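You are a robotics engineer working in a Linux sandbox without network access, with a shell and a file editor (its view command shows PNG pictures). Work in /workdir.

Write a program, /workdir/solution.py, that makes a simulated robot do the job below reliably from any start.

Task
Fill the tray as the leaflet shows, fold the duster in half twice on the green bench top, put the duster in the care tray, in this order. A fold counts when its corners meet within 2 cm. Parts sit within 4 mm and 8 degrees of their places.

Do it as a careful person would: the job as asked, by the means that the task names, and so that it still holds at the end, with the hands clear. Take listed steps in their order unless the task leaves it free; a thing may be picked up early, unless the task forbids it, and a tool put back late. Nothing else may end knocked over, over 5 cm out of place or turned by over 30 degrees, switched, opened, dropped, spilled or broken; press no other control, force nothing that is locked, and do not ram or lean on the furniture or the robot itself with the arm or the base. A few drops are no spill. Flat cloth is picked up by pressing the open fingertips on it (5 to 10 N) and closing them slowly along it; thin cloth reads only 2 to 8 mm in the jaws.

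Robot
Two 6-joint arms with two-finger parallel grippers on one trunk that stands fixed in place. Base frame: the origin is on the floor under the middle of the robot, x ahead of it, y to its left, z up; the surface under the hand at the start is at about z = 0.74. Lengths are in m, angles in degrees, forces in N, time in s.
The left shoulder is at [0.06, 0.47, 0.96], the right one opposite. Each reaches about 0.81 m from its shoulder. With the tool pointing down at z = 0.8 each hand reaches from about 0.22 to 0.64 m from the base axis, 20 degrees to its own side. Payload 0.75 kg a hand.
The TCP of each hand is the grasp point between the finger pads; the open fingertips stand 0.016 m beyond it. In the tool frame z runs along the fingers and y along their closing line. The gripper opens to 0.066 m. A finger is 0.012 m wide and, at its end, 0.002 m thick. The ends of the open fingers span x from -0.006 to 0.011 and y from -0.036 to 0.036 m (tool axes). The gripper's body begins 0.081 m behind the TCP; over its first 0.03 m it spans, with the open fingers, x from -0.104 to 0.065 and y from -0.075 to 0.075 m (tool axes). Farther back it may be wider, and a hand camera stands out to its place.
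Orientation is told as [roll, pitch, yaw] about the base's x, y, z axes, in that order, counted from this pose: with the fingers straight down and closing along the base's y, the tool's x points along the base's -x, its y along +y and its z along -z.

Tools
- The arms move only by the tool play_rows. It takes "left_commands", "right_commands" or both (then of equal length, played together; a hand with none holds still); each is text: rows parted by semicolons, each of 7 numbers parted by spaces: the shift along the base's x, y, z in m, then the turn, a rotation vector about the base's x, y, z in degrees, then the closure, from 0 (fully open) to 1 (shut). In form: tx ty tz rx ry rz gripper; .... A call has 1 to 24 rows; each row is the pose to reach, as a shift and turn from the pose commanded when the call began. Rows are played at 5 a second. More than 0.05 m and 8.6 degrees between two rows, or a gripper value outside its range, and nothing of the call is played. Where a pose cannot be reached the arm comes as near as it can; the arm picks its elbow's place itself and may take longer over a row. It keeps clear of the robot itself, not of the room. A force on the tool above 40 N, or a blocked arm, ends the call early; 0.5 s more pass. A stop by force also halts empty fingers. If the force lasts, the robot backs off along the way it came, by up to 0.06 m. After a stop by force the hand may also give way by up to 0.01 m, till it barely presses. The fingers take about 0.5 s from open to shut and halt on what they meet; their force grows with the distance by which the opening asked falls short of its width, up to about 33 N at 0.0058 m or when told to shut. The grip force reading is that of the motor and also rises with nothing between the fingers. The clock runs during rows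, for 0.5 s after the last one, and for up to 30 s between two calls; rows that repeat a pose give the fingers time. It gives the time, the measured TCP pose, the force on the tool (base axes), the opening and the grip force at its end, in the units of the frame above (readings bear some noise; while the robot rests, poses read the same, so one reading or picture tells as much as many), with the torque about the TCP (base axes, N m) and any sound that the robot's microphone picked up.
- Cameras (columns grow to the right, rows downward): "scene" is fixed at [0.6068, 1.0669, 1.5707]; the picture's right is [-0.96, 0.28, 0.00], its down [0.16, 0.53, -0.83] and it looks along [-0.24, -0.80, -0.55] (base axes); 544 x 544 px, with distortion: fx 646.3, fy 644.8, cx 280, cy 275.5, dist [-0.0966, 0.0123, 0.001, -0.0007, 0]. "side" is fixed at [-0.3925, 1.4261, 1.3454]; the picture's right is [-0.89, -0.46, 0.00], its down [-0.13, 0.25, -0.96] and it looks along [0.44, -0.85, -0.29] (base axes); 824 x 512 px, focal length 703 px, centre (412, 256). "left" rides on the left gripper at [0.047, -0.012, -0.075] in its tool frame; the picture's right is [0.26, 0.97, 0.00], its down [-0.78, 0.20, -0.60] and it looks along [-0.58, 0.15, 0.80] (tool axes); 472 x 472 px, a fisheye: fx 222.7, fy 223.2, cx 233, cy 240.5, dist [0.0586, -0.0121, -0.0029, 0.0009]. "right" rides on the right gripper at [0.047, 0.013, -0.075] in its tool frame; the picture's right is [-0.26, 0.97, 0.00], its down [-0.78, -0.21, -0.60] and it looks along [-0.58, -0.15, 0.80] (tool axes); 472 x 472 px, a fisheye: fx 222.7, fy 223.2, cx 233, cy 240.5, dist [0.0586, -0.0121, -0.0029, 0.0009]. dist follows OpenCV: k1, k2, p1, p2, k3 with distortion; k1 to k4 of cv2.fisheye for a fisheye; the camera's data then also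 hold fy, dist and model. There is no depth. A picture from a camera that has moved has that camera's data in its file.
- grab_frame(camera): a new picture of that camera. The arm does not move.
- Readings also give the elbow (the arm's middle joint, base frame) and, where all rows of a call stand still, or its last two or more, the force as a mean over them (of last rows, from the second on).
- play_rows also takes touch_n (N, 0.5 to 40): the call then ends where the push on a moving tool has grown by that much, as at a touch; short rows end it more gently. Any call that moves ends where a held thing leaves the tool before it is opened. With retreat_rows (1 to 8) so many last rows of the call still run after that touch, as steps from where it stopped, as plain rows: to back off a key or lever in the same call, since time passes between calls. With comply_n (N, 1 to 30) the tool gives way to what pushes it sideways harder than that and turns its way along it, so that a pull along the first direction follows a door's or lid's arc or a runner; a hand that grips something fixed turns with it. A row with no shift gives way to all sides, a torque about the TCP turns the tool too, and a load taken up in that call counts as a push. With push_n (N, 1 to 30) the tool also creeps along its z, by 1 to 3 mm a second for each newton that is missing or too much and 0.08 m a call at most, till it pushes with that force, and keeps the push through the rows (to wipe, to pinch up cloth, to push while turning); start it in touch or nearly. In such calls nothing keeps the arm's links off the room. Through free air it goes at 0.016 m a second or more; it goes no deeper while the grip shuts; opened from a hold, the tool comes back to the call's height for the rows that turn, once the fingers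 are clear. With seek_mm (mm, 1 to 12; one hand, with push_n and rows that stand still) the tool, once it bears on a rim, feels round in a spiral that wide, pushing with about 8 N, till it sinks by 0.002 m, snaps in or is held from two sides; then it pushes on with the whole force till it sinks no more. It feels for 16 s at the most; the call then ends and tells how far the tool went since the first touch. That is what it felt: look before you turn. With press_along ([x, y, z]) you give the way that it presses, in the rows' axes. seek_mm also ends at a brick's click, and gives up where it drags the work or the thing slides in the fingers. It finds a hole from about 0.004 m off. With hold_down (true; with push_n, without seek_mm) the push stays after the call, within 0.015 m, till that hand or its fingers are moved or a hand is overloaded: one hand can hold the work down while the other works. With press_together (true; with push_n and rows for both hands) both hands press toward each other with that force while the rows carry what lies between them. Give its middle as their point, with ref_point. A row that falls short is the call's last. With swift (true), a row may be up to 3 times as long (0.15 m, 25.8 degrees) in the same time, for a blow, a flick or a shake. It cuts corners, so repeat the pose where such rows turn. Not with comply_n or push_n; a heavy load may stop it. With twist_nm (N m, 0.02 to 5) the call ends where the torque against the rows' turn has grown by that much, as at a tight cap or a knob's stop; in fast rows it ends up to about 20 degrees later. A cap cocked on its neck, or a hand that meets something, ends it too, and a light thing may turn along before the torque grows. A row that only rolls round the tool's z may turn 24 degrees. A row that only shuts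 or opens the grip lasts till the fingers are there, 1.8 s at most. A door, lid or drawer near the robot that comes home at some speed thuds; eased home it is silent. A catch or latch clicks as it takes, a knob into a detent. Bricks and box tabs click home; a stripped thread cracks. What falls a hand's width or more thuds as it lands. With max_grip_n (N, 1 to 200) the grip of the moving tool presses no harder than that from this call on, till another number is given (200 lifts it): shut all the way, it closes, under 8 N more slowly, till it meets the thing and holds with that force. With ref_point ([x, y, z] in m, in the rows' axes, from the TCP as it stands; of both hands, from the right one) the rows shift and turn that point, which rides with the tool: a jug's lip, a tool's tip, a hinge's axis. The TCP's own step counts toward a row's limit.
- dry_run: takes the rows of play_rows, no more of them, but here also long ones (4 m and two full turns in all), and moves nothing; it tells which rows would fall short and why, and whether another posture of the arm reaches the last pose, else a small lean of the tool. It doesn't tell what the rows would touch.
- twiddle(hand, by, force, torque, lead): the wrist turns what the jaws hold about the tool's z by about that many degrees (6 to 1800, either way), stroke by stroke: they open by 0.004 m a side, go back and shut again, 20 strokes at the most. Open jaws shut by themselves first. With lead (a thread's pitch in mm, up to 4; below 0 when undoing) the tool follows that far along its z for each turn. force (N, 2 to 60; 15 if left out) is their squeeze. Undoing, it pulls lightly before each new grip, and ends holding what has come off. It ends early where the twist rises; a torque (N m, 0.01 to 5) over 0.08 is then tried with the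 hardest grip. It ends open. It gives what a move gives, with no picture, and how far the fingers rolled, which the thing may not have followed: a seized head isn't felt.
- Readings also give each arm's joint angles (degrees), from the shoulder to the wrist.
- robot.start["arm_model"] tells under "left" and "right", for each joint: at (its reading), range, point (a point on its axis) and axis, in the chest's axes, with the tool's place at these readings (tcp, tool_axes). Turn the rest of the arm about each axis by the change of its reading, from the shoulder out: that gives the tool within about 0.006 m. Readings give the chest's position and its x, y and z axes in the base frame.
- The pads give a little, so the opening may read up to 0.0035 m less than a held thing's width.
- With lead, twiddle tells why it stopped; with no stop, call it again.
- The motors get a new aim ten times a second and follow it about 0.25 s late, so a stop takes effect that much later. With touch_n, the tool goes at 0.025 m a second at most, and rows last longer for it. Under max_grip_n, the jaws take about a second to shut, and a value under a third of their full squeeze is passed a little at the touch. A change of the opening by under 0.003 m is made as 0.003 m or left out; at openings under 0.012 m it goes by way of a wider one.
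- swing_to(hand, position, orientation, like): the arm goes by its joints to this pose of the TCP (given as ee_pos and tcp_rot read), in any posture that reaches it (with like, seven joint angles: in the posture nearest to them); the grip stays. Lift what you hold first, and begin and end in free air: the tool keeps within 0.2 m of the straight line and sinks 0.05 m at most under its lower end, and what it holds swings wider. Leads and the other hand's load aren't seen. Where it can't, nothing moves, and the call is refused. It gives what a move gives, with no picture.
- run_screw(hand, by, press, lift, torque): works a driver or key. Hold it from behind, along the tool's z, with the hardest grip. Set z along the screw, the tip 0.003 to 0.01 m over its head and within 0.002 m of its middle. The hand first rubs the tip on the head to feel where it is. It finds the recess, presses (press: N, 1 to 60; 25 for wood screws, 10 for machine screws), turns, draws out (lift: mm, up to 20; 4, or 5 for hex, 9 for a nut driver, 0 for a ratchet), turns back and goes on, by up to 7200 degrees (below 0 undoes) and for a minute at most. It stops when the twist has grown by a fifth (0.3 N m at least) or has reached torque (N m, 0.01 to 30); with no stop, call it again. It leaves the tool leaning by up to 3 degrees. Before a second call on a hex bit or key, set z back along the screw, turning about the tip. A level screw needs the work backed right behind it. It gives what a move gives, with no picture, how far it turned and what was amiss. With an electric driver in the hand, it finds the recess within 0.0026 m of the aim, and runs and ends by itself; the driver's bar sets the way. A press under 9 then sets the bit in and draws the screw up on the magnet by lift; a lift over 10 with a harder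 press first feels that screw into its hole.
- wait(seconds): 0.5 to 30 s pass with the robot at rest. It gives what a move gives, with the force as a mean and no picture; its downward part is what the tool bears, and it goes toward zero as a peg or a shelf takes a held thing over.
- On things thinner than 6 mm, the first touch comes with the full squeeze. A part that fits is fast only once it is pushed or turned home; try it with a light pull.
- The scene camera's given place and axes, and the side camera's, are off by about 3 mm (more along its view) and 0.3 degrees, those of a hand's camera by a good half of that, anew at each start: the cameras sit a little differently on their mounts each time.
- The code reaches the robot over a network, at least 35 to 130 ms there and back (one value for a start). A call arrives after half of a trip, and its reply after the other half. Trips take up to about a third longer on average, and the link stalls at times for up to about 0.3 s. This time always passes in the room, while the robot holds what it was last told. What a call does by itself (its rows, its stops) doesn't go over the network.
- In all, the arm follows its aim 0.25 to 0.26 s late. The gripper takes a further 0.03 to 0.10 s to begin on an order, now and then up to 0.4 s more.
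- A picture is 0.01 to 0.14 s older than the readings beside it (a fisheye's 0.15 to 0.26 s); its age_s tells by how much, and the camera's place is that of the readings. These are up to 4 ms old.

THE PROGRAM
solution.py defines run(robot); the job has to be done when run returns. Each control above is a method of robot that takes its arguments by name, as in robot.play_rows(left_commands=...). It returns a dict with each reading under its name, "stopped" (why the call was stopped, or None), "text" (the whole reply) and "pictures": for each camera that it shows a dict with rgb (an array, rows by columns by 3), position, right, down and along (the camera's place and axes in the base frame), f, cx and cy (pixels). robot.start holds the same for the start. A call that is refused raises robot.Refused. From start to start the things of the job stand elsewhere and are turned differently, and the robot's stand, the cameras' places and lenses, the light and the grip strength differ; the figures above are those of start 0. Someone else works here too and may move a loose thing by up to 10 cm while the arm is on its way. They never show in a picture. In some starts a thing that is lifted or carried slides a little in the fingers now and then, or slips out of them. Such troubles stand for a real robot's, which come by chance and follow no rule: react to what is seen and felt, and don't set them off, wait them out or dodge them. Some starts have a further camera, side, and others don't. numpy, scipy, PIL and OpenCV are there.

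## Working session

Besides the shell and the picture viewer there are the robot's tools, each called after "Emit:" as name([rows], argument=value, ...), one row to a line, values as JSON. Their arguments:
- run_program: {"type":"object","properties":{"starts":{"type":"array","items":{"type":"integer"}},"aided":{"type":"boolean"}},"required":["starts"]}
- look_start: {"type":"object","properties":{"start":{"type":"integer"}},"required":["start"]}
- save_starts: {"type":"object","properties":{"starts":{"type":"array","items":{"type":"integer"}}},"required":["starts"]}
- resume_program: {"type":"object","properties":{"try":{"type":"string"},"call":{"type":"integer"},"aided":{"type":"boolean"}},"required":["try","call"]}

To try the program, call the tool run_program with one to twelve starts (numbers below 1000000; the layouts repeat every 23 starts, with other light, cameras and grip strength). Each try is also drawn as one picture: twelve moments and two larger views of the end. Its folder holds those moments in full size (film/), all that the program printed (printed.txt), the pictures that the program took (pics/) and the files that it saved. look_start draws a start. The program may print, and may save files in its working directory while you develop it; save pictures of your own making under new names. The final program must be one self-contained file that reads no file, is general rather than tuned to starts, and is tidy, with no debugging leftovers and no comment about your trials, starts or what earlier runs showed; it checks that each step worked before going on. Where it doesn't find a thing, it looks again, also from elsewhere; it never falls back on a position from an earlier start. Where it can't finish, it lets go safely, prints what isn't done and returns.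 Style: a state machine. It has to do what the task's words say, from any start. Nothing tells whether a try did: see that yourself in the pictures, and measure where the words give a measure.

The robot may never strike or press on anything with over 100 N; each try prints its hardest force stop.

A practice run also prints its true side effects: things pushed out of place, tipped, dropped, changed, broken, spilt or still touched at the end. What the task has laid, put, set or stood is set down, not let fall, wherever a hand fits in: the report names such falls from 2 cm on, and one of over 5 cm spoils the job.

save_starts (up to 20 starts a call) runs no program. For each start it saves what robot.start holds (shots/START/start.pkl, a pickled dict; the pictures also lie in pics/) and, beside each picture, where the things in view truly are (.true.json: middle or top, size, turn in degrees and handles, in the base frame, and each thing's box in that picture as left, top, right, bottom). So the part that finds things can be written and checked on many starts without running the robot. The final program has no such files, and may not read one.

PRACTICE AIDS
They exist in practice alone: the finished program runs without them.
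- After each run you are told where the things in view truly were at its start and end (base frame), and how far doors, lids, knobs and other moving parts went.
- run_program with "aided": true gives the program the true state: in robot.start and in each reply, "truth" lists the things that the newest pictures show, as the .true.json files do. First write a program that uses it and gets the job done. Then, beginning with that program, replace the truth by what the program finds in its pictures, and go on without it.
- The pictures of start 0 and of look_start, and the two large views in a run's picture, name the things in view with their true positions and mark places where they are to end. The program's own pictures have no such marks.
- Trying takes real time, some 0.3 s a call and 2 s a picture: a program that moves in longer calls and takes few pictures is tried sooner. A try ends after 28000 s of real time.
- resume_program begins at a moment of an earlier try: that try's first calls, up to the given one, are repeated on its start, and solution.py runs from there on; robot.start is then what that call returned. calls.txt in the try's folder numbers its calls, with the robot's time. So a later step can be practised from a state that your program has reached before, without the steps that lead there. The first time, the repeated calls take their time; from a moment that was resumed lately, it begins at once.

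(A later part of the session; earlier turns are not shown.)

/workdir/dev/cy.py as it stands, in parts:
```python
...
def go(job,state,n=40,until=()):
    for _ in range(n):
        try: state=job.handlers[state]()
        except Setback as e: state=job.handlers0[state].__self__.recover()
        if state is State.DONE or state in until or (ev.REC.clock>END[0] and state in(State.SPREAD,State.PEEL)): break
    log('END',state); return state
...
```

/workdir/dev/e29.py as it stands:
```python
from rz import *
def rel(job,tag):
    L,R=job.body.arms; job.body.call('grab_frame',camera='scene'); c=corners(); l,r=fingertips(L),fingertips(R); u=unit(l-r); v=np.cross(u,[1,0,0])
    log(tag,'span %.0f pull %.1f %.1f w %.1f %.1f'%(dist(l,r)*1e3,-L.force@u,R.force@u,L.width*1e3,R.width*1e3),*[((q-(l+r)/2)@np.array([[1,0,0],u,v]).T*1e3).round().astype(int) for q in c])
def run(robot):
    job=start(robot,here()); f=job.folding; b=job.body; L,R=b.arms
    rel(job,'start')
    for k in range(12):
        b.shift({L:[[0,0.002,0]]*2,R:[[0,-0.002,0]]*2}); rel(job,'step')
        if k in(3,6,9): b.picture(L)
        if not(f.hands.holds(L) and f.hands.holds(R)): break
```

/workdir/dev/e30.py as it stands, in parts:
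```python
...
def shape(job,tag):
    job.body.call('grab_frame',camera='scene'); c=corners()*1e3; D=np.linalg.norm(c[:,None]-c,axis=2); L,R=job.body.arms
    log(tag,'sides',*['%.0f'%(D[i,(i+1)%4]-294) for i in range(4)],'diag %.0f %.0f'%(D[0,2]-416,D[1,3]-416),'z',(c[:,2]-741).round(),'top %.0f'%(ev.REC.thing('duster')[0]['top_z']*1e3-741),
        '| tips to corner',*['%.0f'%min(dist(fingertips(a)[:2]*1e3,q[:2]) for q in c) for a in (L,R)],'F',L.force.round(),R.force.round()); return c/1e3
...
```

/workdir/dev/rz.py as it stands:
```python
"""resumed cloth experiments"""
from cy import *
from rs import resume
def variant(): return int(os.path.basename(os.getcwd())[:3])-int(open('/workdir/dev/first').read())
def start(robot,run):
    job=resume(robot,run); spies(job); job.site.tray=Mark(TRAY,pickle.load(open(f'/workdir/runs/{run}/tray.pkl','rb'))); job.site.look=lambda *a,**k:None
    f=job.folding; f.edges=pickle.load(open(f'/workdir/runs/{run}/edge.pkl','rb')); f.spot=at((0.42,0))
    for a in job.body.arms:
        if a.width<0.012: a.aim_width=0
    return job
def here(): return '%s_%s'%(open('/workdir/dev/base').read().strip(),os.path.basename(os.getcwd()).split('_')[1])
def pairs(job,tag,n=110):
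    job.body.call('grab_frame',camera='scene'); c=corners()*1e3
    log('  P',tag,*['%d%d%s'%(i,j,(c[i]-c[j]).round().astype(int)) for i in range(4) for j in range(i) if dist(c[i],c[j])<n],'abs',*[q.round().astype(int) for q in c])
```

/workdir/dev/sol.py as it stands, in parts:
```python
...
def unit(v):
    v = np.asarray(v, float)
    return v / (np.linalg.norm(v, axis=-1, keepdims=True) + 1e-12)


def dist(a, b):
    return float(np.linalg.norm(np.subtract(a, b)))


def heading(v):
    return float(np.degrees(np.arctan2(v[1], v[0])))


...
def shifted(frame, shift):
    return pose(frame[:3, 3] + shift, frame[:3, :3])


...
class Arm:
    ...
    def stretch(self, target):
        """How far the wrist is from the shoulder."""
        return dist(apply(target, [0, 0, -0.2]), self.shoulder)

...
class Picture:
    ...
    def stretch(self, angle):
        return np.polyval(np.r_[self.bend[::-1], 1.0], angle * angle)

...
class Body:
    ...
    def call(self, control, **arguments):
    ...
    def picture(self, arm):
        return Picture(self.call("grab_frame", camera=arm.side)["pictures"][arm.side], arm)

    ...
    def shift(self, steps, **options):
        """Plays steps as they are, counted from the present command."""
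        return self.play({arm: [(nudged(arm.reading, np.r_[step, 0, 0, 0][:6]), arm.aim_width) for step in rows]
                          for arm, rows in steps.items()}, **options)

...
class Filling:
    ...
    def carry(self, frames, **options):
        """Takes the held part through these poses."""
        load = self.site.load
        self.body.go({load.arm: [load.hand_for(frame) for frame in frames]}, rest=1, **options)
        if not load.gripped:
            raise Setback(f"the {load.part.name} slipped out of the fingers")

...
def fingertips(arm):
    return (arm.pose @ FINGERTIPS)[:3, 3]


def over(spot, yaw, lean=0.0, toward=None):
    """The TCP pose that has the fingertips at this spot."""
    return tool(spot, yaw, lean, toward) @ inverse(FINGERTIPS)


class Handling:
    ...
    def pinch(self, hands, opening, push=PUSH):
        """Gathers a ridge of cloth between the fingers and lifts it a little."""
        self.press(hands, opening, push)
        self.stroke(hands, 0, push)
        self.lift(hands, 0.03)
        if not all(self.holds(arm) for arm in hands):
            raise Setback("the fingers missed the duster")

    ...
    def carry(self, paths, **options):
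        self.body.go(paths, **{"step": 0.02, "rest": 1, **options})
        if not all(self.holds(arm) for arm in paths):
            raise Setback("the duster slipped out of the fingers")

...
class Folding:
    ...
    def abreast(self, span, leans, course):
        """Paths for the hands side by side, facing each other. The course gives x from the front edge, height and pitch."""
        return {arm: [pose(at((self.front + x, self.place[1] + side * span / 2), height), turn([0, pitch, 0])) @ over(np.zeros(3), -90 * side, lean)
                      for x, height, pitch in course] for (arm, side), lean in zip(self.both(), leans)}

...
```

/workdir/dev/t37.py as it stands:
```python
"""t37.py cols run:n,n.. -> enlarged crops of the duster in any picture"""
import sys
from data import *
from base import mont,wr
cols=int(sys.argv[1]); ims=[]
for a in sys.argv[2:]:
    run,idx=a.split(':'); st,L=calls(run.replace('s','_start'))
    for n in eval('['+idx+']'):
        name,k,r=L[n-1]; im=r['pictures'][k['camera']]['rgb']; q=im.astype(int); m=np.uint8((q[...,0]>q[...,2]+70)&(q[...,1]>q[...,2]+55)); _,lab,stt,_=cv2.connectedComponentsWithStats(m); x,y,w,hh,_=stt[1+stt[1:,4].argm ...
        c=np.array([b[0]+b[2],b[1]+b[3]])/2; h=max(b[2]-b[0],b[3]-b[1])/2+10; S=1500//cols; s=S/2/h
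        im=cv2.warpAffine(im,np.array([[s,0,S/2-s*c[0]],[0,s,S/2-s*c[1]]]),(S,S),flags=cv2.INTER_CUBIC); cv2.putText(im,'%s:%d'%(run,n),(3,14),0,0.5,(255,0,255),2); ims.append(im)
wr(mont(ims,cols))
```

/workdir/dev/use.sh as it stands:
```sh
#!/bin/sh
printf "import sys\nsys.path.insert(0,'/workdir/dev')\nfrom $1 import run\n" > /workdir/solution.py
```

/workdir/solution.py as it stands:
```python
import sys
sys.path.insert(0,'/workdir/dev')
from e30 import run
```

Emit:
resume_program(try="068_start21", call=233, aided=true)

```text
start 21: the program ran to its end; ended at 449 s after 37 calls; force stops 0; side effects: none; picture: runs/071_start21/film.png
truly, at the start (base frame, m): wax tin middle [0.377, 0.329, 0.755], turned -18.0 degrees; oil bottle middle [0.306, 0.229, 0.782], turned 8.0 degrees; cork sanding block middle [0.41, 0.026, 0.757], turned 159.0 degrees; filler stick middle [0.411, 0.247, 0.766], turned 157.0 degrees; filler stick middle [0.379, 0.405, 0.766], turned 109.0 degrees; duster middle [0.576, 0.243, 0.757], its own corners [[0.524, 0.346, 0.741], [0.565, 0.245, 0.743], [0.688, 0.166, 0.741], [0.503, 0.217, 0.741]], 26% lying open; green bench top top [0.608, -0.05, 0.74], turned -90.0 degrees; care tray top [0.391, -0.375, 0.744], turned -90.0 degrees
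truly, at the end (base frame, m): wax tin middle [0.312, 0.388, 0.755], turned -26.0 degrees; oil bottle middle [0.303, 0.74, 0.782], turned 52.0 degrees; cork sanding block middle [0.451, 0.745, 0.757], turned -148.0 degrees; filler stick middle [0.353, 0.741, 0.766], turned -170.0 degrees; filler stick middle [0.402, 0.743, 0.766], turned 121.0 degrees; duster middle [0.467, -0.06, 0.742], its own corners [[0.347, -0.2, 0.741], [0.301, 0.067, 0.741], [0.579, 0.094, 0.741], [0.601, -0.18, 0.741]], 87% lying open; green bench top top [0.608, -0.05, 0.74], turned -90.0 degrees; care tray top [0.391, -0.375, 0.744], turned -90.0 degrees; care tray middle [0.428, -0.375, 0.755], turned -90.0 degrees; leaflet middle [0.773, -0.195, 0.873], turned -77.0 degrees
truly, parts that move: sample box lid flap turns from 90 (shut) to 0 (open) degrees: 0 at the start, 0 to 0 on the way, 0 at the end; sample box right lid wing turns from 90 (shut) to 0 (open) degrees: 0 at the start, 0 to 0 on the way, 0 at the end; sample box lid turns from 90 (shut) to 0 (open) degrees: 0 at the start, 0 to 0 on the way, 0 at the end; sample box left lid wing turns from 90 (shut) to 0 (open) degrees: 0 at the start, 0 to 0 on the way, 0 at the end
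```

```bash
cd /workdir; cat runs/071_*/log.txt
```

```text
1 421 before 13 sides -4 -3 -14 -35 diag -4 -37 z [0. 0. 0. 0.] top 13 | tips to corner 123 67 F [-2.  3. -1.] [2. 2. 1.]
5 427 pressed sides -4 -3 -16 -32 diag -3 -38 z [0. 0. 0. 0.] top 12 | tips to corner 71 71 F [-2.  3. 12.] [-3. -2. 10.]
7 429   step sides -3 -3 -17 -31 diag -3 -37 z [0. 0. 0. 0.] top 12 | tips to corner 70 70 F [ 1. -3. 11.] [-4. -2. 11.]
9 430   step sides -6 1 -16 -32 diag -8 -30 z [0. 0. 0. 0.] top 12 | tips to corner 68 68 F [ 3. -3. 10.] [-4. -2. 10.]
11 431   step sides -15 -0 -24 -32 diag -26 -25 z [0. 0. 0. 0.] top 12 | tips to corner 65 65 F [ 3. -3. 11.] [-5.  0. 11.]
13 432   step sides -22 -2 -29 -33 diag -41 -21 z [0. 0. 0. 0.] top 14 | tips to corner 62 62 F [ 4. -4. 11.] [-6. -1. 11.]
15 434   step sides -22 -6 -32 -34 diag -51 -17 z [0. 0. 0. 0.] top 14 | tips to corner 59 60 F [ 4. -4. 11.] [-6. -0. 12.]
17 435   step sides -20 -8 -35 -37 diag -59 -14 z [0. 0. 0. 0.] top 14 | tips to corner 57 58 F [ 6. -6. 10.] [-7.  0. 12.]
19 436   step sides -21 -8 -38 -38 diag -65 -13 z [0. 0. 0. 0.] top 14 | tips to corner 53 56 F [ 6. -6. 11.] [-8.  1. 11.]
21 437   step sides -23 -8 -38 -39 diag -69 -11 z [0. 0. 0. 0.] top 14 | tips to corner 47 52 F [ 6. -6. 11.] [-10.   2.  10.]
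23 438   step sides -21 -10 -39 -41 diag -75 -8 z [ 0. 14.  0.  0.] top 14 | tips to corner 42 52 F [ 7. -6. 12.] [-10.   2.  12.]
25 440   step sides -21 -9 -39 -42 diag -79 -4 z [ 0. 14.  0.  0.] top 14 | tips to corner 34 51 F [ 7. -6. 11.] [-11.   4.  11.]
27 441   step sides -21 -8 -36 -41 diag -81 -0 z [ 0. 18.  0.  0.] top 18 | tips to corner 28 40 F [ 7. -8. 11.] [-9.  5. 10.]
29 442   step sides -16 -13 -31 -41 diag -82 4 z [ 0. 17.  0.  0.] top 17 | tips to corner 20 36 F [ 8. -7. 10.] [-8.  4. 11.]
31 444 after sides -23 -15 -19 -39 diag -41 -27 z [0. 0. 0. 0.] top 12 | tips to corner 92 49 F [ 0. -1. -1.] [ 1.  1. -2.]
37 449   TRUE look ('(347 -200 741) (301 67 741) (579 94 741) (601 -180 741)', 0.87, 0.753)
37 449    look area 0.93 stray 12 fit 24 cuts [6. 8. 6. 0.] front 224 quad [ 350. -201.  629. -193.  577.   94.  299.   67.] GAPS 
```

```bash
cd /workdir/dev; sed -i 's/h=max(b\[2\]-b\[0\],b\[3\]-b\[1\])\/2+10/h=max(b[2]-b[0],b[3]-b[1],110)\/2+25/' t37.py; python3 t37.py 3 071s21:1,15,29,31,33,34
```

```text
(no output)
```

View /workdir/dev/a.png

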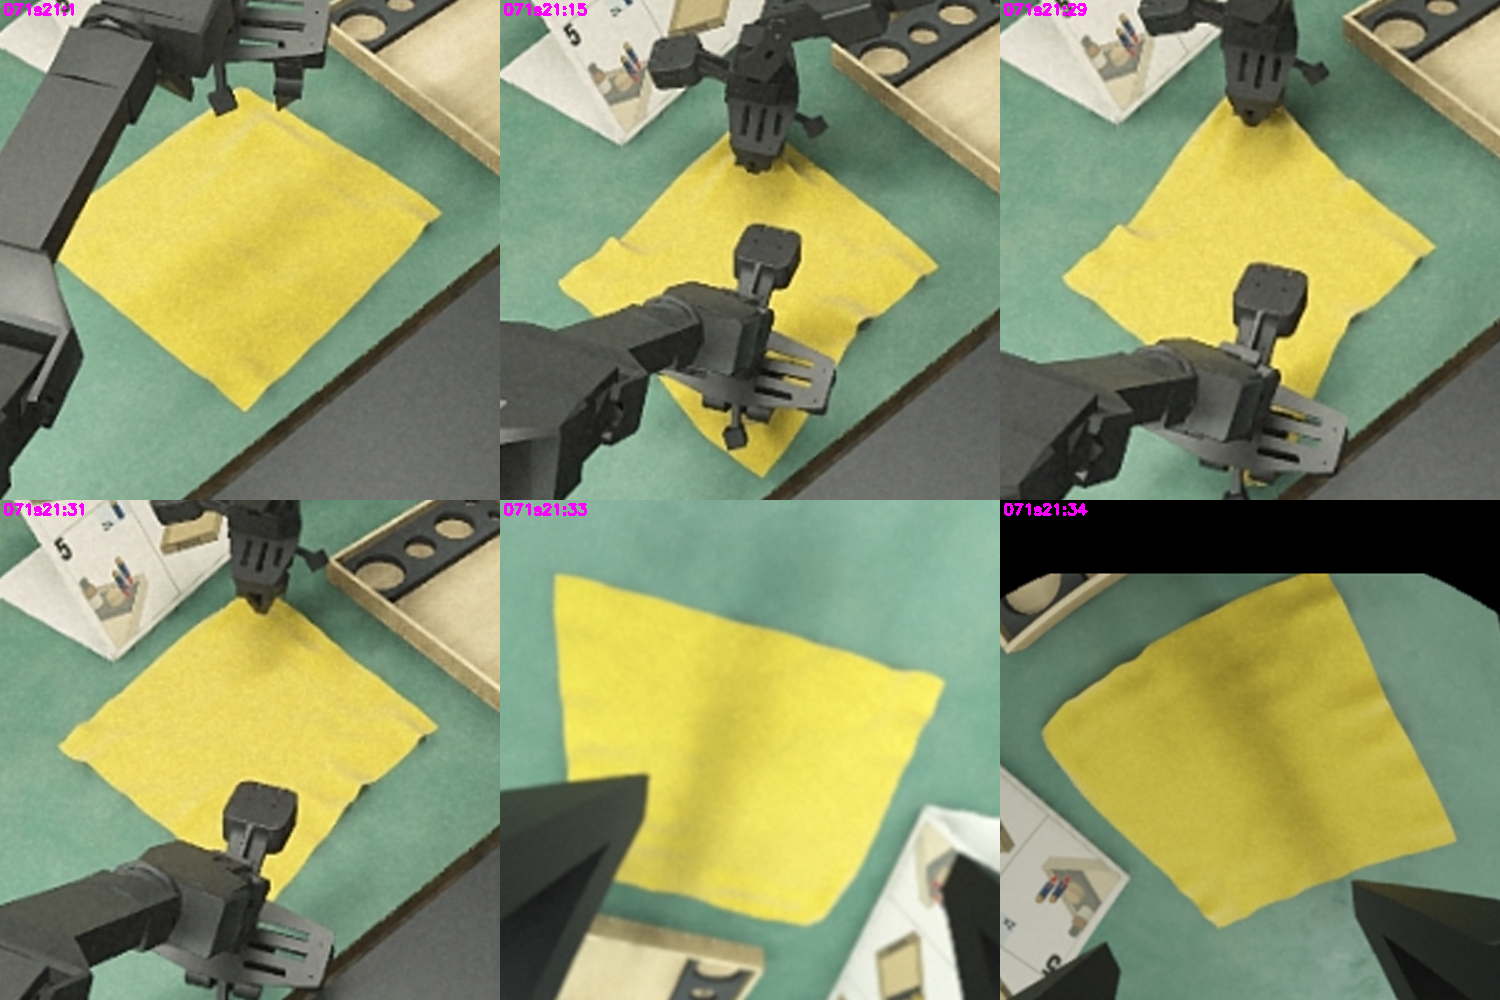

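```bash
cd /workdir/runs; for d in 02[1-9]* 03* 04[0-8]* 05* 06[0-6]*; do echo "== $d $(wc -l < $d/log.txt)"; grep -h "GAPS [0-9]\|  T placed\|ironed\|RESULT\|FOLD[12]" $d/log.txt | sed 's/quad \[[^]]*\]//; s/cuts \[[^]]*\]//' | grep -v "stretch\|pinch" | tail -2 | cut -c1-170; done 2>/dev/null | head -130
```

```text
== 021_start12 46
== 022_start12 23
== 023_start12 55
== 024_start12 54
== 025_start12 34
== 026_start12 81
68 411 GAPS 21:18 30:9
122 522 GAPS 10:26 30:42 31:64
== 027_start12 10
== 028_start12 11
== 029_start12 10
== 030_start12 10
== 031_start12 10
== 032_start12 10
== 033_start12 0
== 034_start12 22
46 492 GAPS 10:42 20:50 21:22 30:60 31:91
== 035_start12 19
39 494 GAPS 10:16 20:31 21:35 30:35 31:39 32:5
== 036_start12 17
== 037_start12 59
== 038_start12 35
53 494 GAPS 10:29 20:19 21:41 30:15 31:40 32:7
== 039_start12 39
54 387   TRUE ironed ('(615 165 741) (617 -122 741) (335 -143 741) (326 146 741)', 0.96, 0.749)
83 435 GAPS 21:9 30:9
== 040_start12 26
19 465 GAPS 21:8 30:9
47 514 GAPS 10:23 20:25 21:3 30:20 31:12 32:12
== 041_start12 18
45 585   TRUE ironed corner ('(216 17 733) (228 29 752) (233 34 751) (230 28 741)', 0.28, 0.767)
45 585 GAPS ironed corner 10:25 20:30 21:7 30:20 31:11 32:12
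== 042_start12 13
== 043_start12 18
== 044_start12 20
== 045_start12 12
== 046_start12 18
== 047_start12 59
== 048_start12 40
81 440    look area 0.28 stray 16 fit 19  front 228  GAPS 10:16 20:25 21:28 30:21 31:25 32:7
107 497    confirm GAPS 10:20 20:22 21:25 30:18 31:27 32:8
== 050_start2 14
3 430    look area 0.51 stray 7 fit 11  front 234  GAPS 21:4 30:9
== 051_start2 18
3 430    look area 0.52 stray 7 fit 11  front 234  GAPS 21:4 30:9
27 469    look area 0.27 stray 23 fit 36  front 234  GAPS 10:16 20:8 21:8 30:40 31:50 32:42
== 052_start2 17
3 430    look area 0.51 stray 7 fit 11  front 234  GAPS 21:4 30:9
25 467    look area 0.29 stray 44 fit 56  front 234  GAPS 20:85 21:28 30:94
== 053_start2 21
3 430    look area 0.52 stray 7 fit 11  front 234  GAPS 21:4 30:9
37 476    look area 0.26 stray 7 fit 13  front 234  GAPS 10:12 20:13 21:5 30:20 31:11 32:7
== 054_start2 15
3 430    look area 0.51 stray 7 fit 11  front 234  GAPS 21:4 30:9
35 479    look area 0.27 stray 16 fit 26  front 234  GAPS 10:12 20:10 21:3 30:28 31:32 32:32
== 055_start2 13
3 430    look area 0.51 stray 7 fit 11  front 234  GAPS 21:4 30:9
== 056_start2 14
3 430    look area 0.51 stray 7 fit 11  front 234  GAPS 21:4 30:9
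29 471    look area 0.28 stray 20 fit 28  front 234  GAPS 10:9 20:9 21:7 30:32 31:33 32:38
== 057_start2 32
40 485    look area 0.25 stray 4 fit 11  front 234  GAPS 10:6 20:6 21:2 30:27 31:28 32:30
64 532    confirm GAPS 10:21 20:20 21:2 30:22 31:43 32:41
== 058_start2 37
33 483    look area 0.52 stray 7 fit 140  front 234  GAPS 21:2 30:9
48 509    look area 0.52 stray 6 fit 139  front 234  GAPS 21:2 30:9
== 059_start2 20
37 478    look area 0.50 stray 21 fit 16  front 234  GAPS 21:2 30:35
62 510     ironed  w 49.4 1:[ -9. -10.   8.] 2:[-12.  -9.   8.] gap 3
== 060_start2 20
34 472    look area 0.50 stray 7 fit 19  front 234  GAPS 21:3 30:20
64 509     ironed  w 49.7 1:[ 14. -13.   5.] 2:[ 10. -24.   3.] gap 13
== 061_start2 20
30 468    look area 0.49 stray 15 fit 15  front 234  GAPS 21:3 30:29
56 502     ironed  w 54.5 1:[ 8.  3. 26.] 2:[-6.  8. 23.] gap 15
== 062_start2 11
3 430    look area 0.52 stray 7 fit 11  front 234  GAPS 21:4 30:9
== 063_start2 11
3 430    look area 0.51 stray 7 fit 11  front 234  GAPS 21:4 30:9
== 064_start2 11
3 430    look area 0.52 stray 7 fit 11  front 234  GAPS 21:4 30:9
== 065_start2 27
43 478    look area 0.30 stray 11 fit 44  front 234  GAPS 10:37 20:37 21:12 30:14 31:24 32:24
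68 527    confirm GAPS 10:48 20:46 21:11 30:8 31:51 32:50
== 066_start2 21
33 476   T placed [318.  41. 745.] [-12.  24.  -5.] [-9. -1. -5.] [-60. -73.  -2.] [ 20. -73.  -3.] 10:25 21:88 31:78 32:80
35 476    tips [318.  41. 745.] [289. -59. 746.] GAPS 10:25 21:89 31:78 32:81
```

```bash
cd /workdir/dev; grep -h -B1 " FOLD$" ../runs/068_start{7,12,15,18}/log.txt | grep FOLD; python3 t37.py 2 068s7:193,194 068s12:171,172
```

```text
191 341 FOLD
237 422 FOLD
170 313 FOLD
217 393 FOLD
242 438 FOLD
288 519 FOLD
174 316 FOLD
225 403 FOLDTraceback (most recent call last):
  File "/workdir/dev/t37.py", line 9, in <module>
    name,k,r=L[n-1]; im=r['pictures'][k['camera']]['rgb']; q=im.astype(int); m=np.uint8((q[...,0]>q[...,2]+70)&(q[...,1]>q[...,2]+55)); _,lab,stt,_=cv2.connectedComponentsWithStats(m); x,y,w,hh,_=stt[1+stt[1:,4].argmax()]; b=(x,y,x+w,y+hh)
                                      ~^^^^^^^^^^
KeyError: 'camera'
```

View /workdir/dev/a.png

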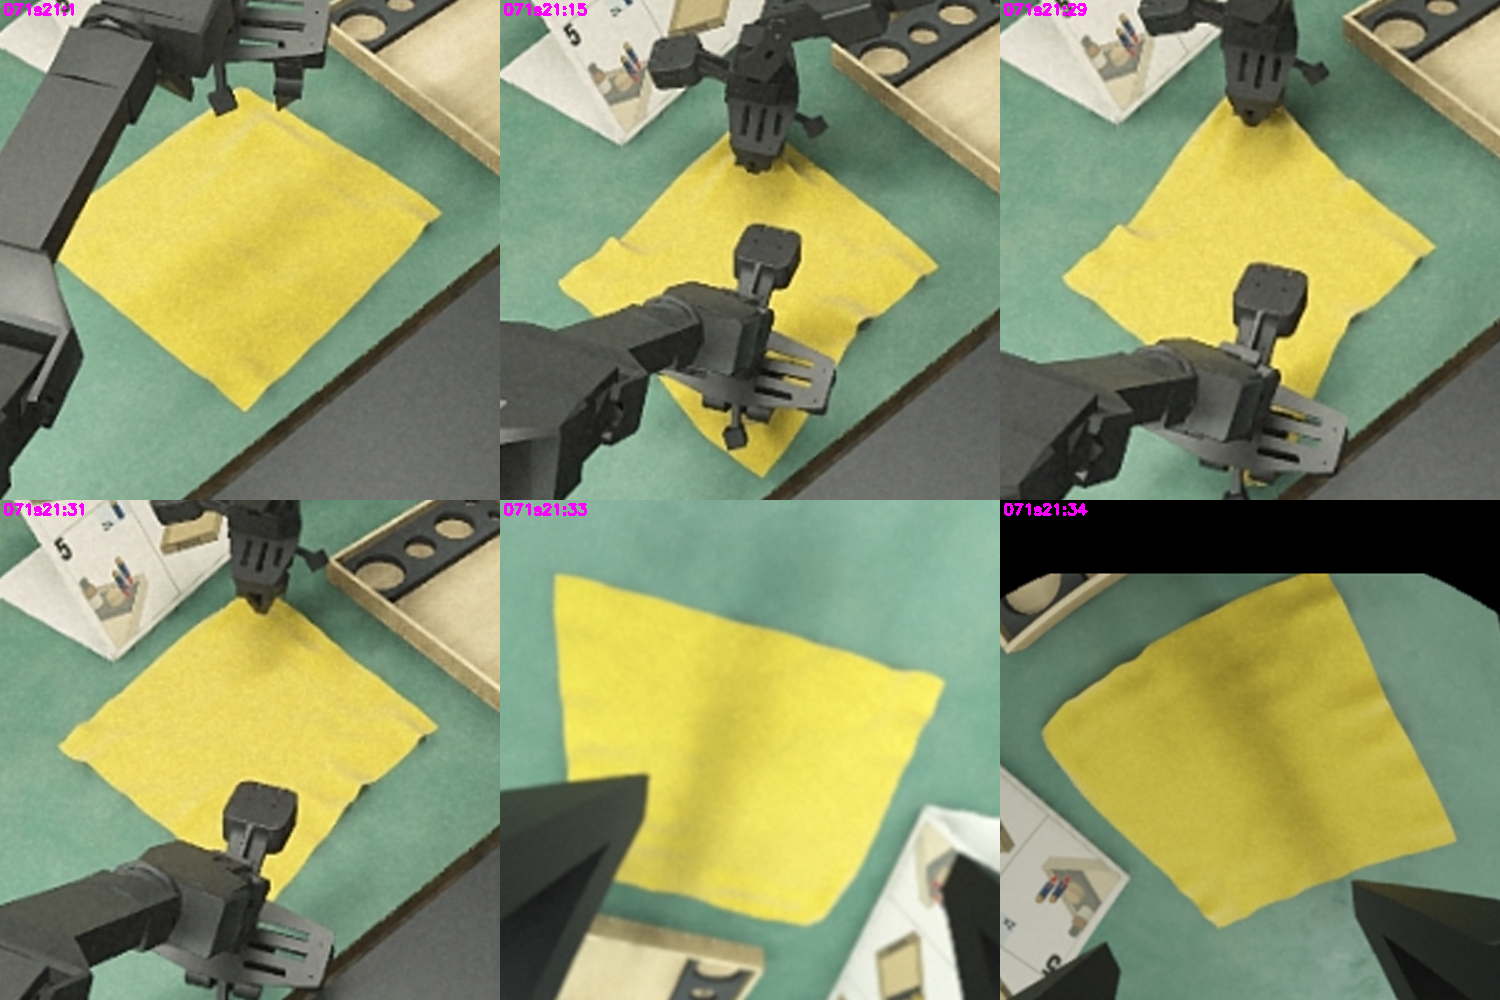

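```bash
cd /workdir/dev; python3 t37.py 2 068s7:193,194 068s12:172,173
```

```text
(no output)
```

View /workdir/dev/a.png

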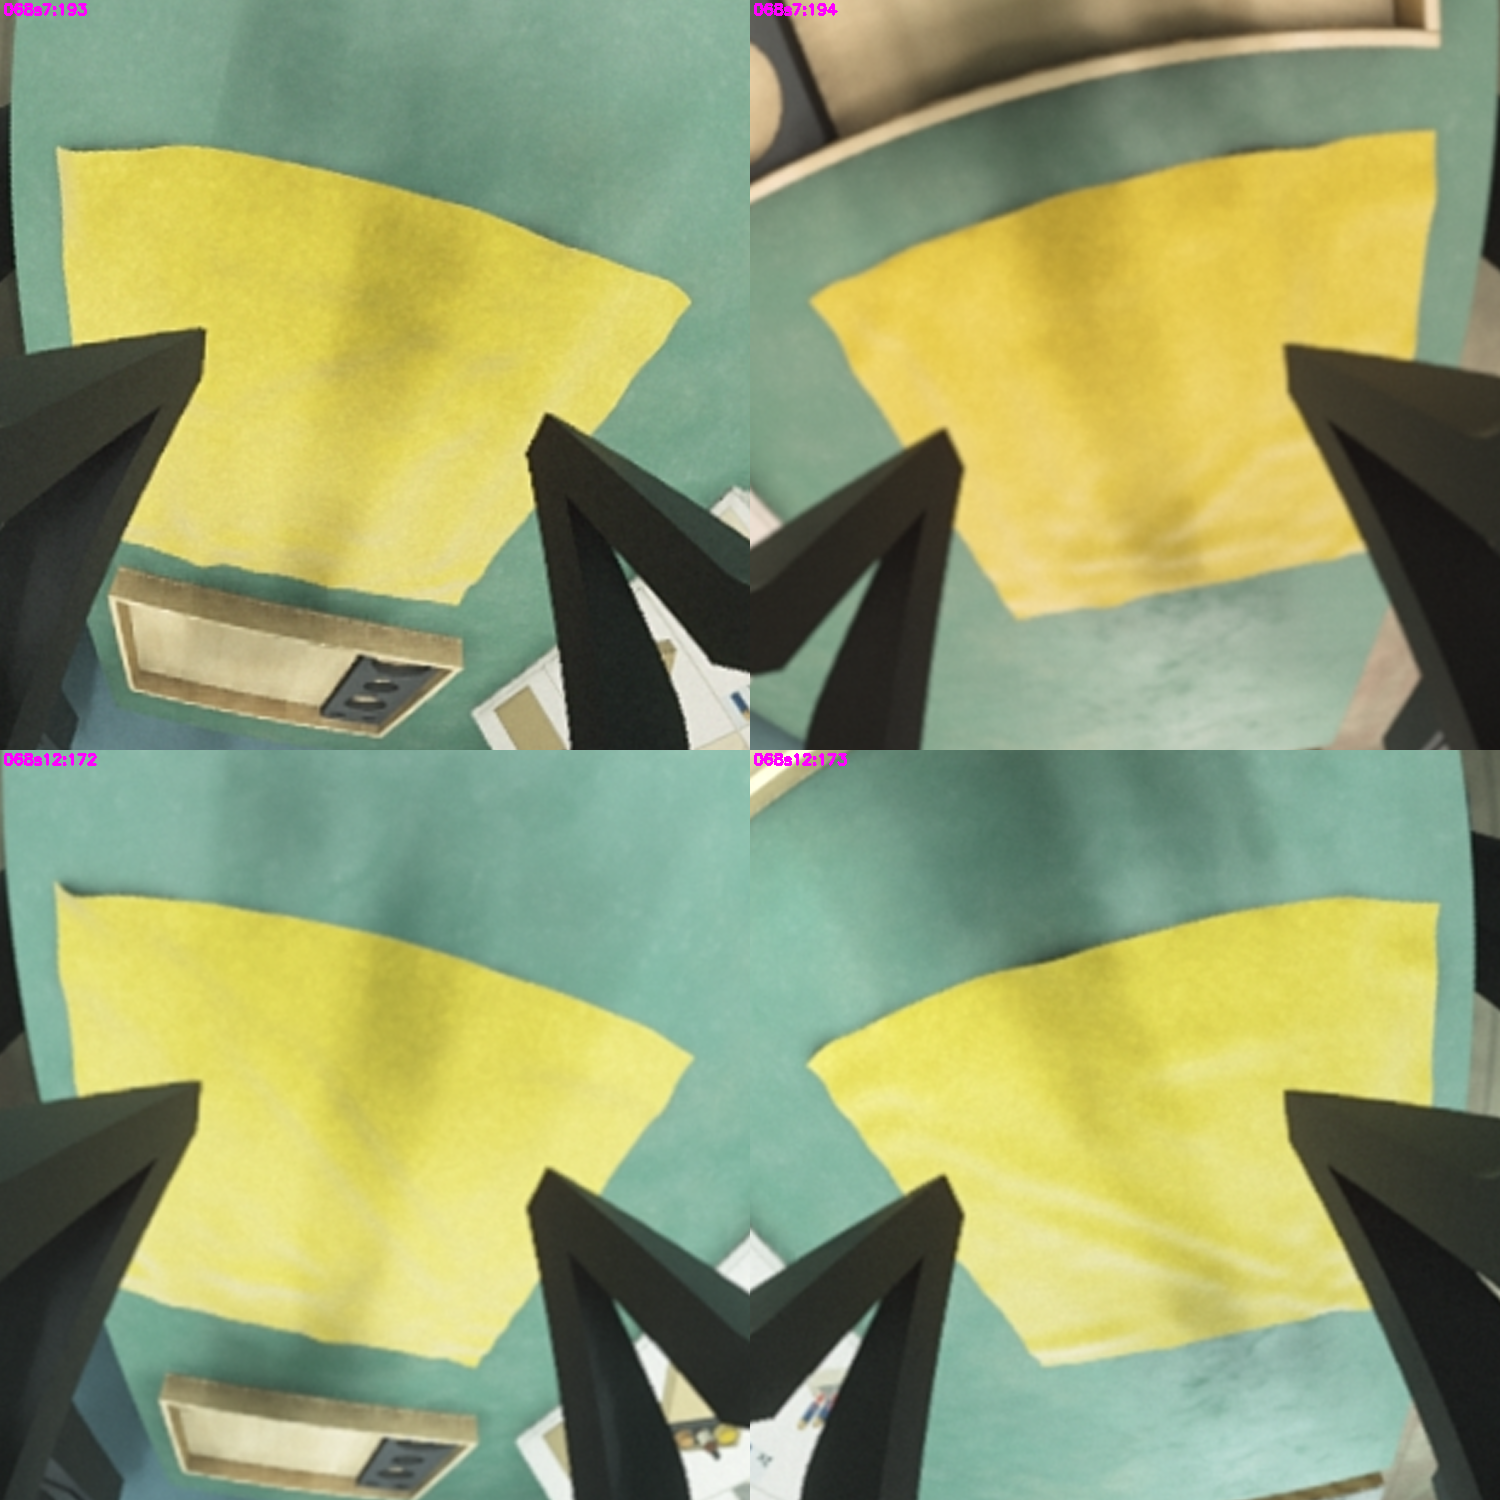

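```bash
cd /workdir/dev; cat > e31.py <<'E'
from e29 import *
def run(robot):
    job=start(robot,here()); f=job.folding; b=job.body; L,R=b.arms
    b.shift({a:[np.array([0.05,0,0.16])*s for s in(.2,.4,.6,.8,1,1)] for a in b.arms}); rel(job,'start')
    def shake(tag,rows):
        r=b.shift({a:[np.array(x,float) for x in rows] for a in b.arms},swift=True); b.call('wait',seconds=1); rel(job,tag+' '+str(r))
    Z=np.zeros(3)
    shake('z100',[UP*0.1,Z]*4+[Z])
    shake('z140 slow',[UP*0.07,UP*0.07,-UP*0.07,-UP*0.07]*4+[Z,Z])
    shake('x100',[[0.05,0,0],[-0.05,0,0]]*4+[Z,Z])
    shake('x140 slow',[[0.07,0,0],[0.07,0,0],[-0.07,0,0],[-0.07,0,0]]*4+[Z,Z])
    shake('y140',[[0,0.07,0],[0,-0.07,0]]*4+[Z,Z])
    shake('z140',[UP*0.07,-UP*0.07]*8+[Z,Z])
    shake('drop',[UP*0.14,UP*0.14,UP*0.14,Z,-UP*0.14,Z,UP*0.14,UP*0.14,Z,-UP*0.14,Z,Z])
    b.picture(L); b.picture(R)
E
./use.sh e31
```

```text
(no output)
```

Emit:
resume_program(try="068_start7", call=207, aided=true)

```text
start 7: the program ran to its end; ended at 391 s after 25 calls; force stops 0; side effects: care wax on the floor; care oil on the floor; care block on the floor; care stick1 on the floor; care stick2 on the floor; care cloth is still touched; picture: runs/072_start7/film.png
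truly, at the start (base frame, m): wax tin middle [0.321, 0.379, 0.755], turned -40.0 degrees; oil bottle middle [0.317, 0.475, 0.782], turned -38.0 degrees; cork sanding block middle [0.346, 0.302, 0.757], turned 180.0 degrees; filler stick middle [0.378, 0.506, 0.766], turned -61.0 degrees; filler stick middle [0.585, 0.406, 0.766], turned 0.0 degrees; duster middle [0.524, 0.259, 0.76], its own corners [[0.491, 0.359, 0.741], [0.506, 0.265, 0.741], [0.615, 0.162, 0.741], [0.488, 0.264, 0.786]], 20% lying open; green bench top top [0.608, 0.05, 0.74], turned -90.0 degrees; care tray top [0.391, -0.275, 0.744], turned -90.0 degrees; care tray middle [0.428, -0.275, 0.755], turned -90.0 degrees
truly, at the end (base frame, m): duster middle [0.354, 0.073, 1.151], its own corners [[0.377, 0.227, 1.124], [0.375, 0.207, 1.12], [0.346, -0.066, 1.049], [0.361, -0.046, 1.061]], 9% lying open; green bench top top [0.608, 0.05, 0.74], turned -90.0 degrees; care tray top [0.391, -0.275, 0.744], turned -90.0 degrees
```

```bash
cd /workdir; cat runs/072_*/log.txt
```

```text
2 372 start span 270 pull -1.4 -2.1 w 2.1 1.9 [ -5 145 115] [ -9 124 106] [ -12 -150  122] [  -3 -139  122]
5 376 z100 right hand out of reach, approached as far as the arm can: row 1 (row 1: the arm is stretched; short by 0.004 m and 0.0 degrees) span 268 pull 0.5 0.6 w 2.1 1.9 [ -2 146 115] [-11 127 105] [  -8 -150  122] [   2 -139  122]
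8 378 z140 slow left hand out of reach, approached as far as the arm can: row 1 (row 1: joint 5 at its end (1 is at the shoulder); short by 0.029 m and 0.0 degrees) span 270 pull 0.4 -0.5 w 2.1 1.9 [  3 142 114] [-15 119 105] [  -9 -150  118] [   0 -139  119]
11 381 x100 left hand out of reach, approached as far as the arm can: row 1 (row 1: joint 5 at its end (1 is at the shoulder); short by 0.047 m and 0.0 degrees) span 269 pull 0.1 0.5 w 2.1 1.9 [  5 143 113] [-13 119 104] [ -10 -151  118] [   0 -139  119]
14 383 x140 slow left hand out of reach, approached as far as the arm can: row 1 (row 1: joint 5 at its end (1 is at the shoulder); short by 0.068 m and 0.0 degrees) span 269 pull 0.6 0.8 w 2.1 1.9 [  6 143 113] [-13 119 104] [ -12 -150  118] [  -2 -139  119]
17 386 y140 right hand out of reach, approached as far as the arm can: row 1 (row 1: the arm is stretched; short by 0.07 m and 0.0 degrees) span 286 pull 18.4 14.4 w 1.9 1.9 [ 21 142 108] [ 18 122 109] [ -10 -161  121] [   1 -140  115]
20 388 z140 left hand out of reach, approached as far as the arm can: row 1 (row 1: joint 5 at its end (1 is at the shoulder); short by 0.046 m and 0.0 degrees) span 287 pull 18.4 17.2 w 1.9 1.9 [ 21 139 108] [ 19 120 107] [ -10 -163  118] [   5 -141  110]
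23 391 drop left hand out of reach, approached as far as the arm can: row 1 (row 1: joint 5 at its end (1 is at the shoulder); short by 0.136 m and 0.0 degrees) span 287 pull 18.7 17.1 w 1.9 1.9 [ 21 140 108] [ 19 120 107] [ -10 -163  118] [   5 -141  110]
```

```bash
cd /workdir/dev; cat > e31.py <<'E'
from e29 import *
def run(robot):
    job=start(robot,here()); f=job.folding; b=job.body; L,R=b.arms
    b.shift({a:[np.array([0.0,0,0.07])*s for s in(.5,1,1)] for a in b.arms}); rel(job,'start')
    def shake(tag,rows):
        r=b.shift({a:[np.array(x,float) for x in rows] for a in b.arms},swift=True); b.call('wait',seconds=1); rel(job,tag+' '+str(r)[:60])
    Z=np.zeros(3)
    shake('z140',[UP*0.07,-UP*0.07]*6+[Z,Z])
    shake('z140 slow',[UP*0.07,UP*0.07,-UP*0.07,-UP*0.07]*4+[Z,Z])
    shake('x120',[[0.06,0,0],[-0.06,0,0]]*6+[Z,Z])
    shake('x120 slow',[[0.06,0,0],[0.06,0,0],[-0.06,0,0],[-0.06,0,0]]*4+[Z,Z])
    shake('y100',[[0,0.05,0],[0,-0.05,0]]*6+[Z,Z])
    shake('z140',[UP*0.07,-UP*0.07]*10+[Z,Z])
    b.picture(L); b.picture(R)
E
```

```text
(no output)
```

Emit:
resume_program(try="068_start7", call=207, aided=true)

```text
start 7: the program ran to its end; ended at 406 s after 22 calls; force stops 0; side effects: care wax on the floor; care oil on the floor; care block on the floor; care stick1 on the floor; care stick2 on the floor; care cloth is still touched; picture: runs/073_start7/film.png
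truly, at the start (base frame, m): wax tin middle [0.321, 0.379, 0.755], turned -40.0 degrees; oil bottle middle [0.317, 0.475, 0.782], turned -38.0 degrees; cork sanding block middle [0.346, 0.302, 0.757], turned 180.0 degrees; filler stick middle [0.378, 0.506, 0.766], turned -61.0 degrees; filler stick middle [0.585, 0.406, 0.766], turned 0.0 degrees; duster middle [0.524, 0.259, 0.76], its own corners [[0.491, 0.359, 0.741], [0.506, 0.265, 0.741], [0.615, 0.162, 0.741], [0.488, 0.264, 0.786]], 20% lying open; green bench top top [0.608, 0.05, 0.74], turned -90.0 degrees; care tray top [0.391, -0.275, 0.744], turned -90.0 degrees; care tray middle [0.428, -0.275, 0.755], turned -90.0 degrees
truly, at the end (base frame, m): duster middle [0.31, 0.032, 0.918], its own corners [[0.315, 0.181, 0.859], [0.304, 0.155, 0.863], [0.31, -0.119, 0.847], [0.32, -0.106, 0.848]], 10% lying open; green bench top top [0.608, 0.05, 0.74], turned -90.0 degrees; care tray top [0.391, -0.275, 0.744], turned -90.0 degrees; care tray middle [0.428, -0.275, 0.755], turned -90.0 degrees
```

```bash
cd /workdir; cat runs/073_*/log.txt
```

```text
2 372 start span 270 pull 0.9 0.9 w 2.1 1.9 [ -1 145 114] [ -7 127 105] [  -8 -151  121] [   2 -140  122]
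5 377 z140 None span 272 pull 3.2 1.9 w 2.1 1.9 [ -2 145 115] [ -7 126 106] [  -7 -151  123] [   2 -140  122]
8 383 z140 slow None span 272 pull 1.3 0.9 w 1.9 1.9 [ -1 146 115] [-13 126 106] [  -9 -151  122] [   1 -140  122]
11 388 x120 None span 275 pull 0.3 -0.3 w 2.1 1.9 [  1 145 113] [-12 123 109] [ -10 -153  123] [  -2 -141  122]
14 394 x120 slow None span 274 pull -1.3 -2.0 w 1.9 1.9 [  8 146 113] [-12 123 111] [  -7 -154  122] [   6 -141  122]
17 399 y100 None span 270 pull 1.5 -1.9 w 1.9 1.9 [ -1 148 115] [-11 121 110] [ -10 -154  121] [   1 -139  122]
20 406 z140 None span 275 pull 0.3 0.6 w 1.9 1.9 [ -4 147 114] [-16 122 110] [  -9 -153  122] [   2 -140  121]
```

```bash
cd /workdir/dev; cat > e32.py <<'E'
from e29 import rel
from e30 import shape,iron
from rz import *
def hang_mid(job,dyaw=(0,0),inset=0.014,opening=FULL_OPEN,lean=15,dx=(0,0),push=10):
    f=job.folding; b=job.body; H=f.hands; L,R=b.arms; c=shape(job,'flat'); o=np.argsort(c[:,1]); hands={}
    for a,(i,j),s,dy,d in zip((L,R),(o[2:],o[:2]),(1,-1),dyaw,dx):
        u=unit(c[i]-c[j]); u=u*np.sign(u[0]); v=-s*np.cross(UP,u)
        hands[a]=over(at((c[i]+c[j])/2+inset*v+d*u),heading(v)+dy,lean)
    b.go({a:[shifted(h,UP*0.1)] for a,h in hands.items()}); H.pinch(hands,opening,push)
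    span=dist(fingertips(L),fingertips(R)); H.carry({a:[shifted(a.pose,UP*0.12)] for a in b.arms}); rel(job,'lifted')
    H.carry(f.abreast(span,(lean,lean),[(0.08,0.16,0)]),step=0.025); span=H.stretch(SIDE-2*inset+0.004); rel(job,'hanging'); return span
def run(robot):
    job=start(robot,here()); v=variant()
    [lambda:hang_mid(job,(-8,-8)),lambda:hang_mid(job,(8,8)),lambda:hang_mid(job,(0,0),opening=0.036),lambda:hang_mid(job,(0,0),lean=0)][v]()
E
./use.sh e32; echo 74 > first
```

```text
(no output)
```

Emit:
resume_program(try="068_start7", call=191, aided=true)

```text
start 7: the program ran to its end; ended at 369 s after 18 calls; force stops 0; side effects: care wax on the floor; care oil on the floor; care block on the floor; care stick1 on the floor; care stick2 on the floor; care cloth is still touched; picture: runs/074_start7/film.png
truly, at the start (base frame, m): wax tin middle [0.321, 0.379, 0.755], turned -40.0 degrees; oil bottle middle [0.317, 0.475, 0.782], turned -38.0 degrees; cork sanding block middle [0.346, 0.302, 0.757], turned 180.0 degrees; filler stick middle [0.378, 0.506, 0.766], turned -61.0 degrees; filler stick middle [0.585, 0.406, 0.766], turned 0.0 degrees; duster middle [0.524, 0.259, 0.76], its own corners [[0.491, 0.359, 0.741], [0.506, 0.265, 0.741], [0.615, 0.162, 0.741], [0.488, 0.264, 0.786]], 20% lying open; green bench top top [0.608, 0.05, 0.74], turned -90.0 degrees; care tray top [0.391, -0.275, 0.744], turned -90.0 degrees; care tray middle [0.428, -0.275, 0.755], turned -90.0 degrees
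truly, at the end (base frame, m): wax tin middle [0.324, 0.768, 0.015], turned -165.0 degrees; oil bottle middle [0.233, 0.759, 0.017], turned 107.0 degrees; cork sanding block middle [0.293, 0.705, 0.017], turned 155.0 degrees; filler stick middle [0.254, 0.822, 0.008], turned -120.0 degrees; filler stick middle [0.286, 0.734, 0.008], turned -80.0 degrees; duster middle [0.311, 0.037, 0.856], its own corners [[0.326, 0.188, 0.792], [0.324, 0.162, 0.805], [0.313, -0.119, 0.795], [0.317, -0.096, 0.787]], 9% lying open; green bench top top [0.608, 0.05, 0.74], turned -90.0 degrees; care tray top [0.391, -0.275, 0.744], turned -90.0 degrees; care tray middle [0.428, -0.275, 0.755], turned -90.0 degrees
truly, parts that move: sample box lid flap turns from 90 (shut) to 0 (open) degrees: 0 at the start, 0 to 0 on the way, 0 at the end
```

Emit:
resume_program(try="068_start7", call=191, aided=true)

```text
start 7: the program ran to its end; ended at 380 s after 25 calls; force stops 0; side effects: care wax on the floor; care oil on the floor; care block on the floor; care stick1 on the floor; care stick2 on the floor; care cloth is still touched; picture: runs/075_start7/film.png
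truly, at the start (base frame, m): wax tin middle [0.321, 0.379, 0.755], turned -40.0 degrees; oil bottle middle [0.317, 0.475, 0.782], turned -38.0 degrees; cork sanding block middle [0.346, 0.302, 0.757], turned 180.0 degrees; filler stick middle [0.378, 0.506, 0.766], turned -61.0 degrees; filler stick middle [0.585, 0.406, 0.766], turned 0.0 degrees; duster middle [0.524, 0.259, 0.76], its own corners [[0.491, 0.359, 0.741], [0.506, 0.265, 0.741], [0.615, 0.162, 0.741], [0.488, 0.264, 0.786]], 20% lying open; green bench top top [0.608, 0.05, 0.74], turned -90.0 degrees; care tray top [0.391, -0.275, 0.744], turned -90.0 degrees; care tray middle [0.428, -0.275, 0.755], turned -90.0 degrees
truly, at the end (base frame, m): duster middle [0.313, 0.035, 0.859], its own corners [[0.331, 0.177, 0.8], [0.325, 0.167, 0.82], [0.312, -0.108, 0.788], [0.32, -0.107, 0.788]], 11% lying open; green bench top top [0.608, 0.05, 0.74], turned -90.0 degrees; care tray top [0.391, -0.275, 0.744], turned -90.0 degrees; care tray middle [0.428, -0.275, 0.755], turned -90.0 degrees
```

Emit:
resume_program(try="068_start7", call=191, aided=true)

```text
start 7: the program ran to its end; ended at 376 s after 19 calls; force stops 0; side effects: care wax on the floor; care oil on the floor; care block on the floor; care stick1 on the floor; care stick2 on the floor; care cloth is still touched; picture: runs/076_start7/film.png
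truly, at the start (base frame, m): wax tin middle [0.321, 0.379, 0.755], turned -40.0 degrees; oil bottle middle [0.317, 0.475, 0.782], turned -38.0 degrees; cork sanding block middle [0.346, 0.302, 0.757], turned 180.0 degrees; filler stick middle [0.378, 0.506, 0.766], turned -61.0 degrees; filler stick middle [0.585, 0.406, 0.766], turned 0.0 degrees; duster middle [0.524, 0.259, 0.76], its own corners [[0.491, 0.359, 0.741], [0.506, 0.265, 0.741], [0.615, 0.162, 0.741], [0.488, 0.264, 0.786]], 20% lying open; green bench top top [0.608, 0.05, 0.74], turned -90.0 degrees; care tray top [0.391, -0.275, 0.744], turned -90.0 degrees; care tray middle [0.428, -0.275, 0.755], turned -90.0 degrees
truly, at the end (base frame, m): duster middle [0.317, 0.034, 0.844], its own corners [[0.323, 0.189, 0.775], [0.322, 0.159, 0.802], [0.32, -0.126, 0.795], [0.332, -0.097, 0.765]], 14% lying open; green bench top top [0.608, 0.05, 0.74], turned -90.0 degrees; care tray top [0.391, -0.275, 0.744], turned -90.0 degrees; care tray middle [0.428, -0.275, 0.755], turned -90.0 degrees
```

```bash
cd /workdir; cat runs/07[4-6]_*/log.txt | grep -v "come_down\|TRUE"
```

```text
1 341 flat sides -2 -11 -4 -8 diag -1 -18 z [3. 0. 0. 1.] top 7 | tips to corner 131 137 F [ 2. -2.  0.] [ 0. -0. -1.]
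2 343    press [400. 160.]-94/15 [405. -97.]86/15
11 363    pinch left 1.9 [398. 161. 753.] right 2.2 [401. -99. 751.] GAPS 
13 365 lifted span 259 pull 1.3 0.2 w 1.9 2.2 [  7 154 113] [  7 128 100] [   0 -154  114] [   7 -130  122]
17 368    stretch span 262 of 264 pull 11.7 widths 1.9 2.2 GAPS 10:29 32:25
18 368 hanging span 262 pull 5.6 6.1 w 1.9 2.2 [ 10 154 113] [  8 128 100] [  -4 -153  114] [   1 -130  122]
1 341 flat sides -2 -11 -4 -8 diag -1 -18 z [3. 0. 0. 1.] top 7 | tips to corner 131 137 F [ 1. -1. -1.] [ 0.  0. -1.]
2 343    press [400. 160.]-78/15 [405. -97.]-258/15
18 374    pinch left 1.9 [397. 161. 754.] right 1.9 [402. -98. 752.] GAPS 
20 376 lifted span 259 pull 1.3 0.6 w 1.9 1.9 [ 14 144 110] [  7 134  88] [  -6 -142  119] [   8 -143  120]
24 380    stretch span 263 of 264 pull 11.3 widths 1.9 1.9 GAPS 10:23 32:14
25 380 hanging span 263 pull 5.6 5.7 w 1.9 1.9 [ 14 141 109] [  8 131  89] [  -7 -144  121] [   3 -143  121]
1 341 flat sides -2 -11 -4 -8 diag -1 -18 z [3. 0. 0. 1.] top 7 | tips to corner 131 137 F [ 1. -1. -1.] [ 0.  0. -1.]
2 343    press [400. 160.]-86/15 [405. -97.]-266/15
14 372    pinch left 1.5 [395. 162. 755.] right 1.6 [ 401. -101.  751.] GAPS 
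16 374 lifted span 260 pull -0.4 0.8 w 1.5 1.6 [ 23 156 128] [-14 125 106] [ -12 -161  115] [  62 -128  126]
18 375    stretch span 261 of 264 pull 6.1 widths 1.5 1.6 GAPS 10:41 32:42
19 375 hanging span 261 pull 3.0 3.1 w 1.5 1.6 [  1 156 132] [  5 126 105] [   3 -159  115] [  13 -130  145]
```

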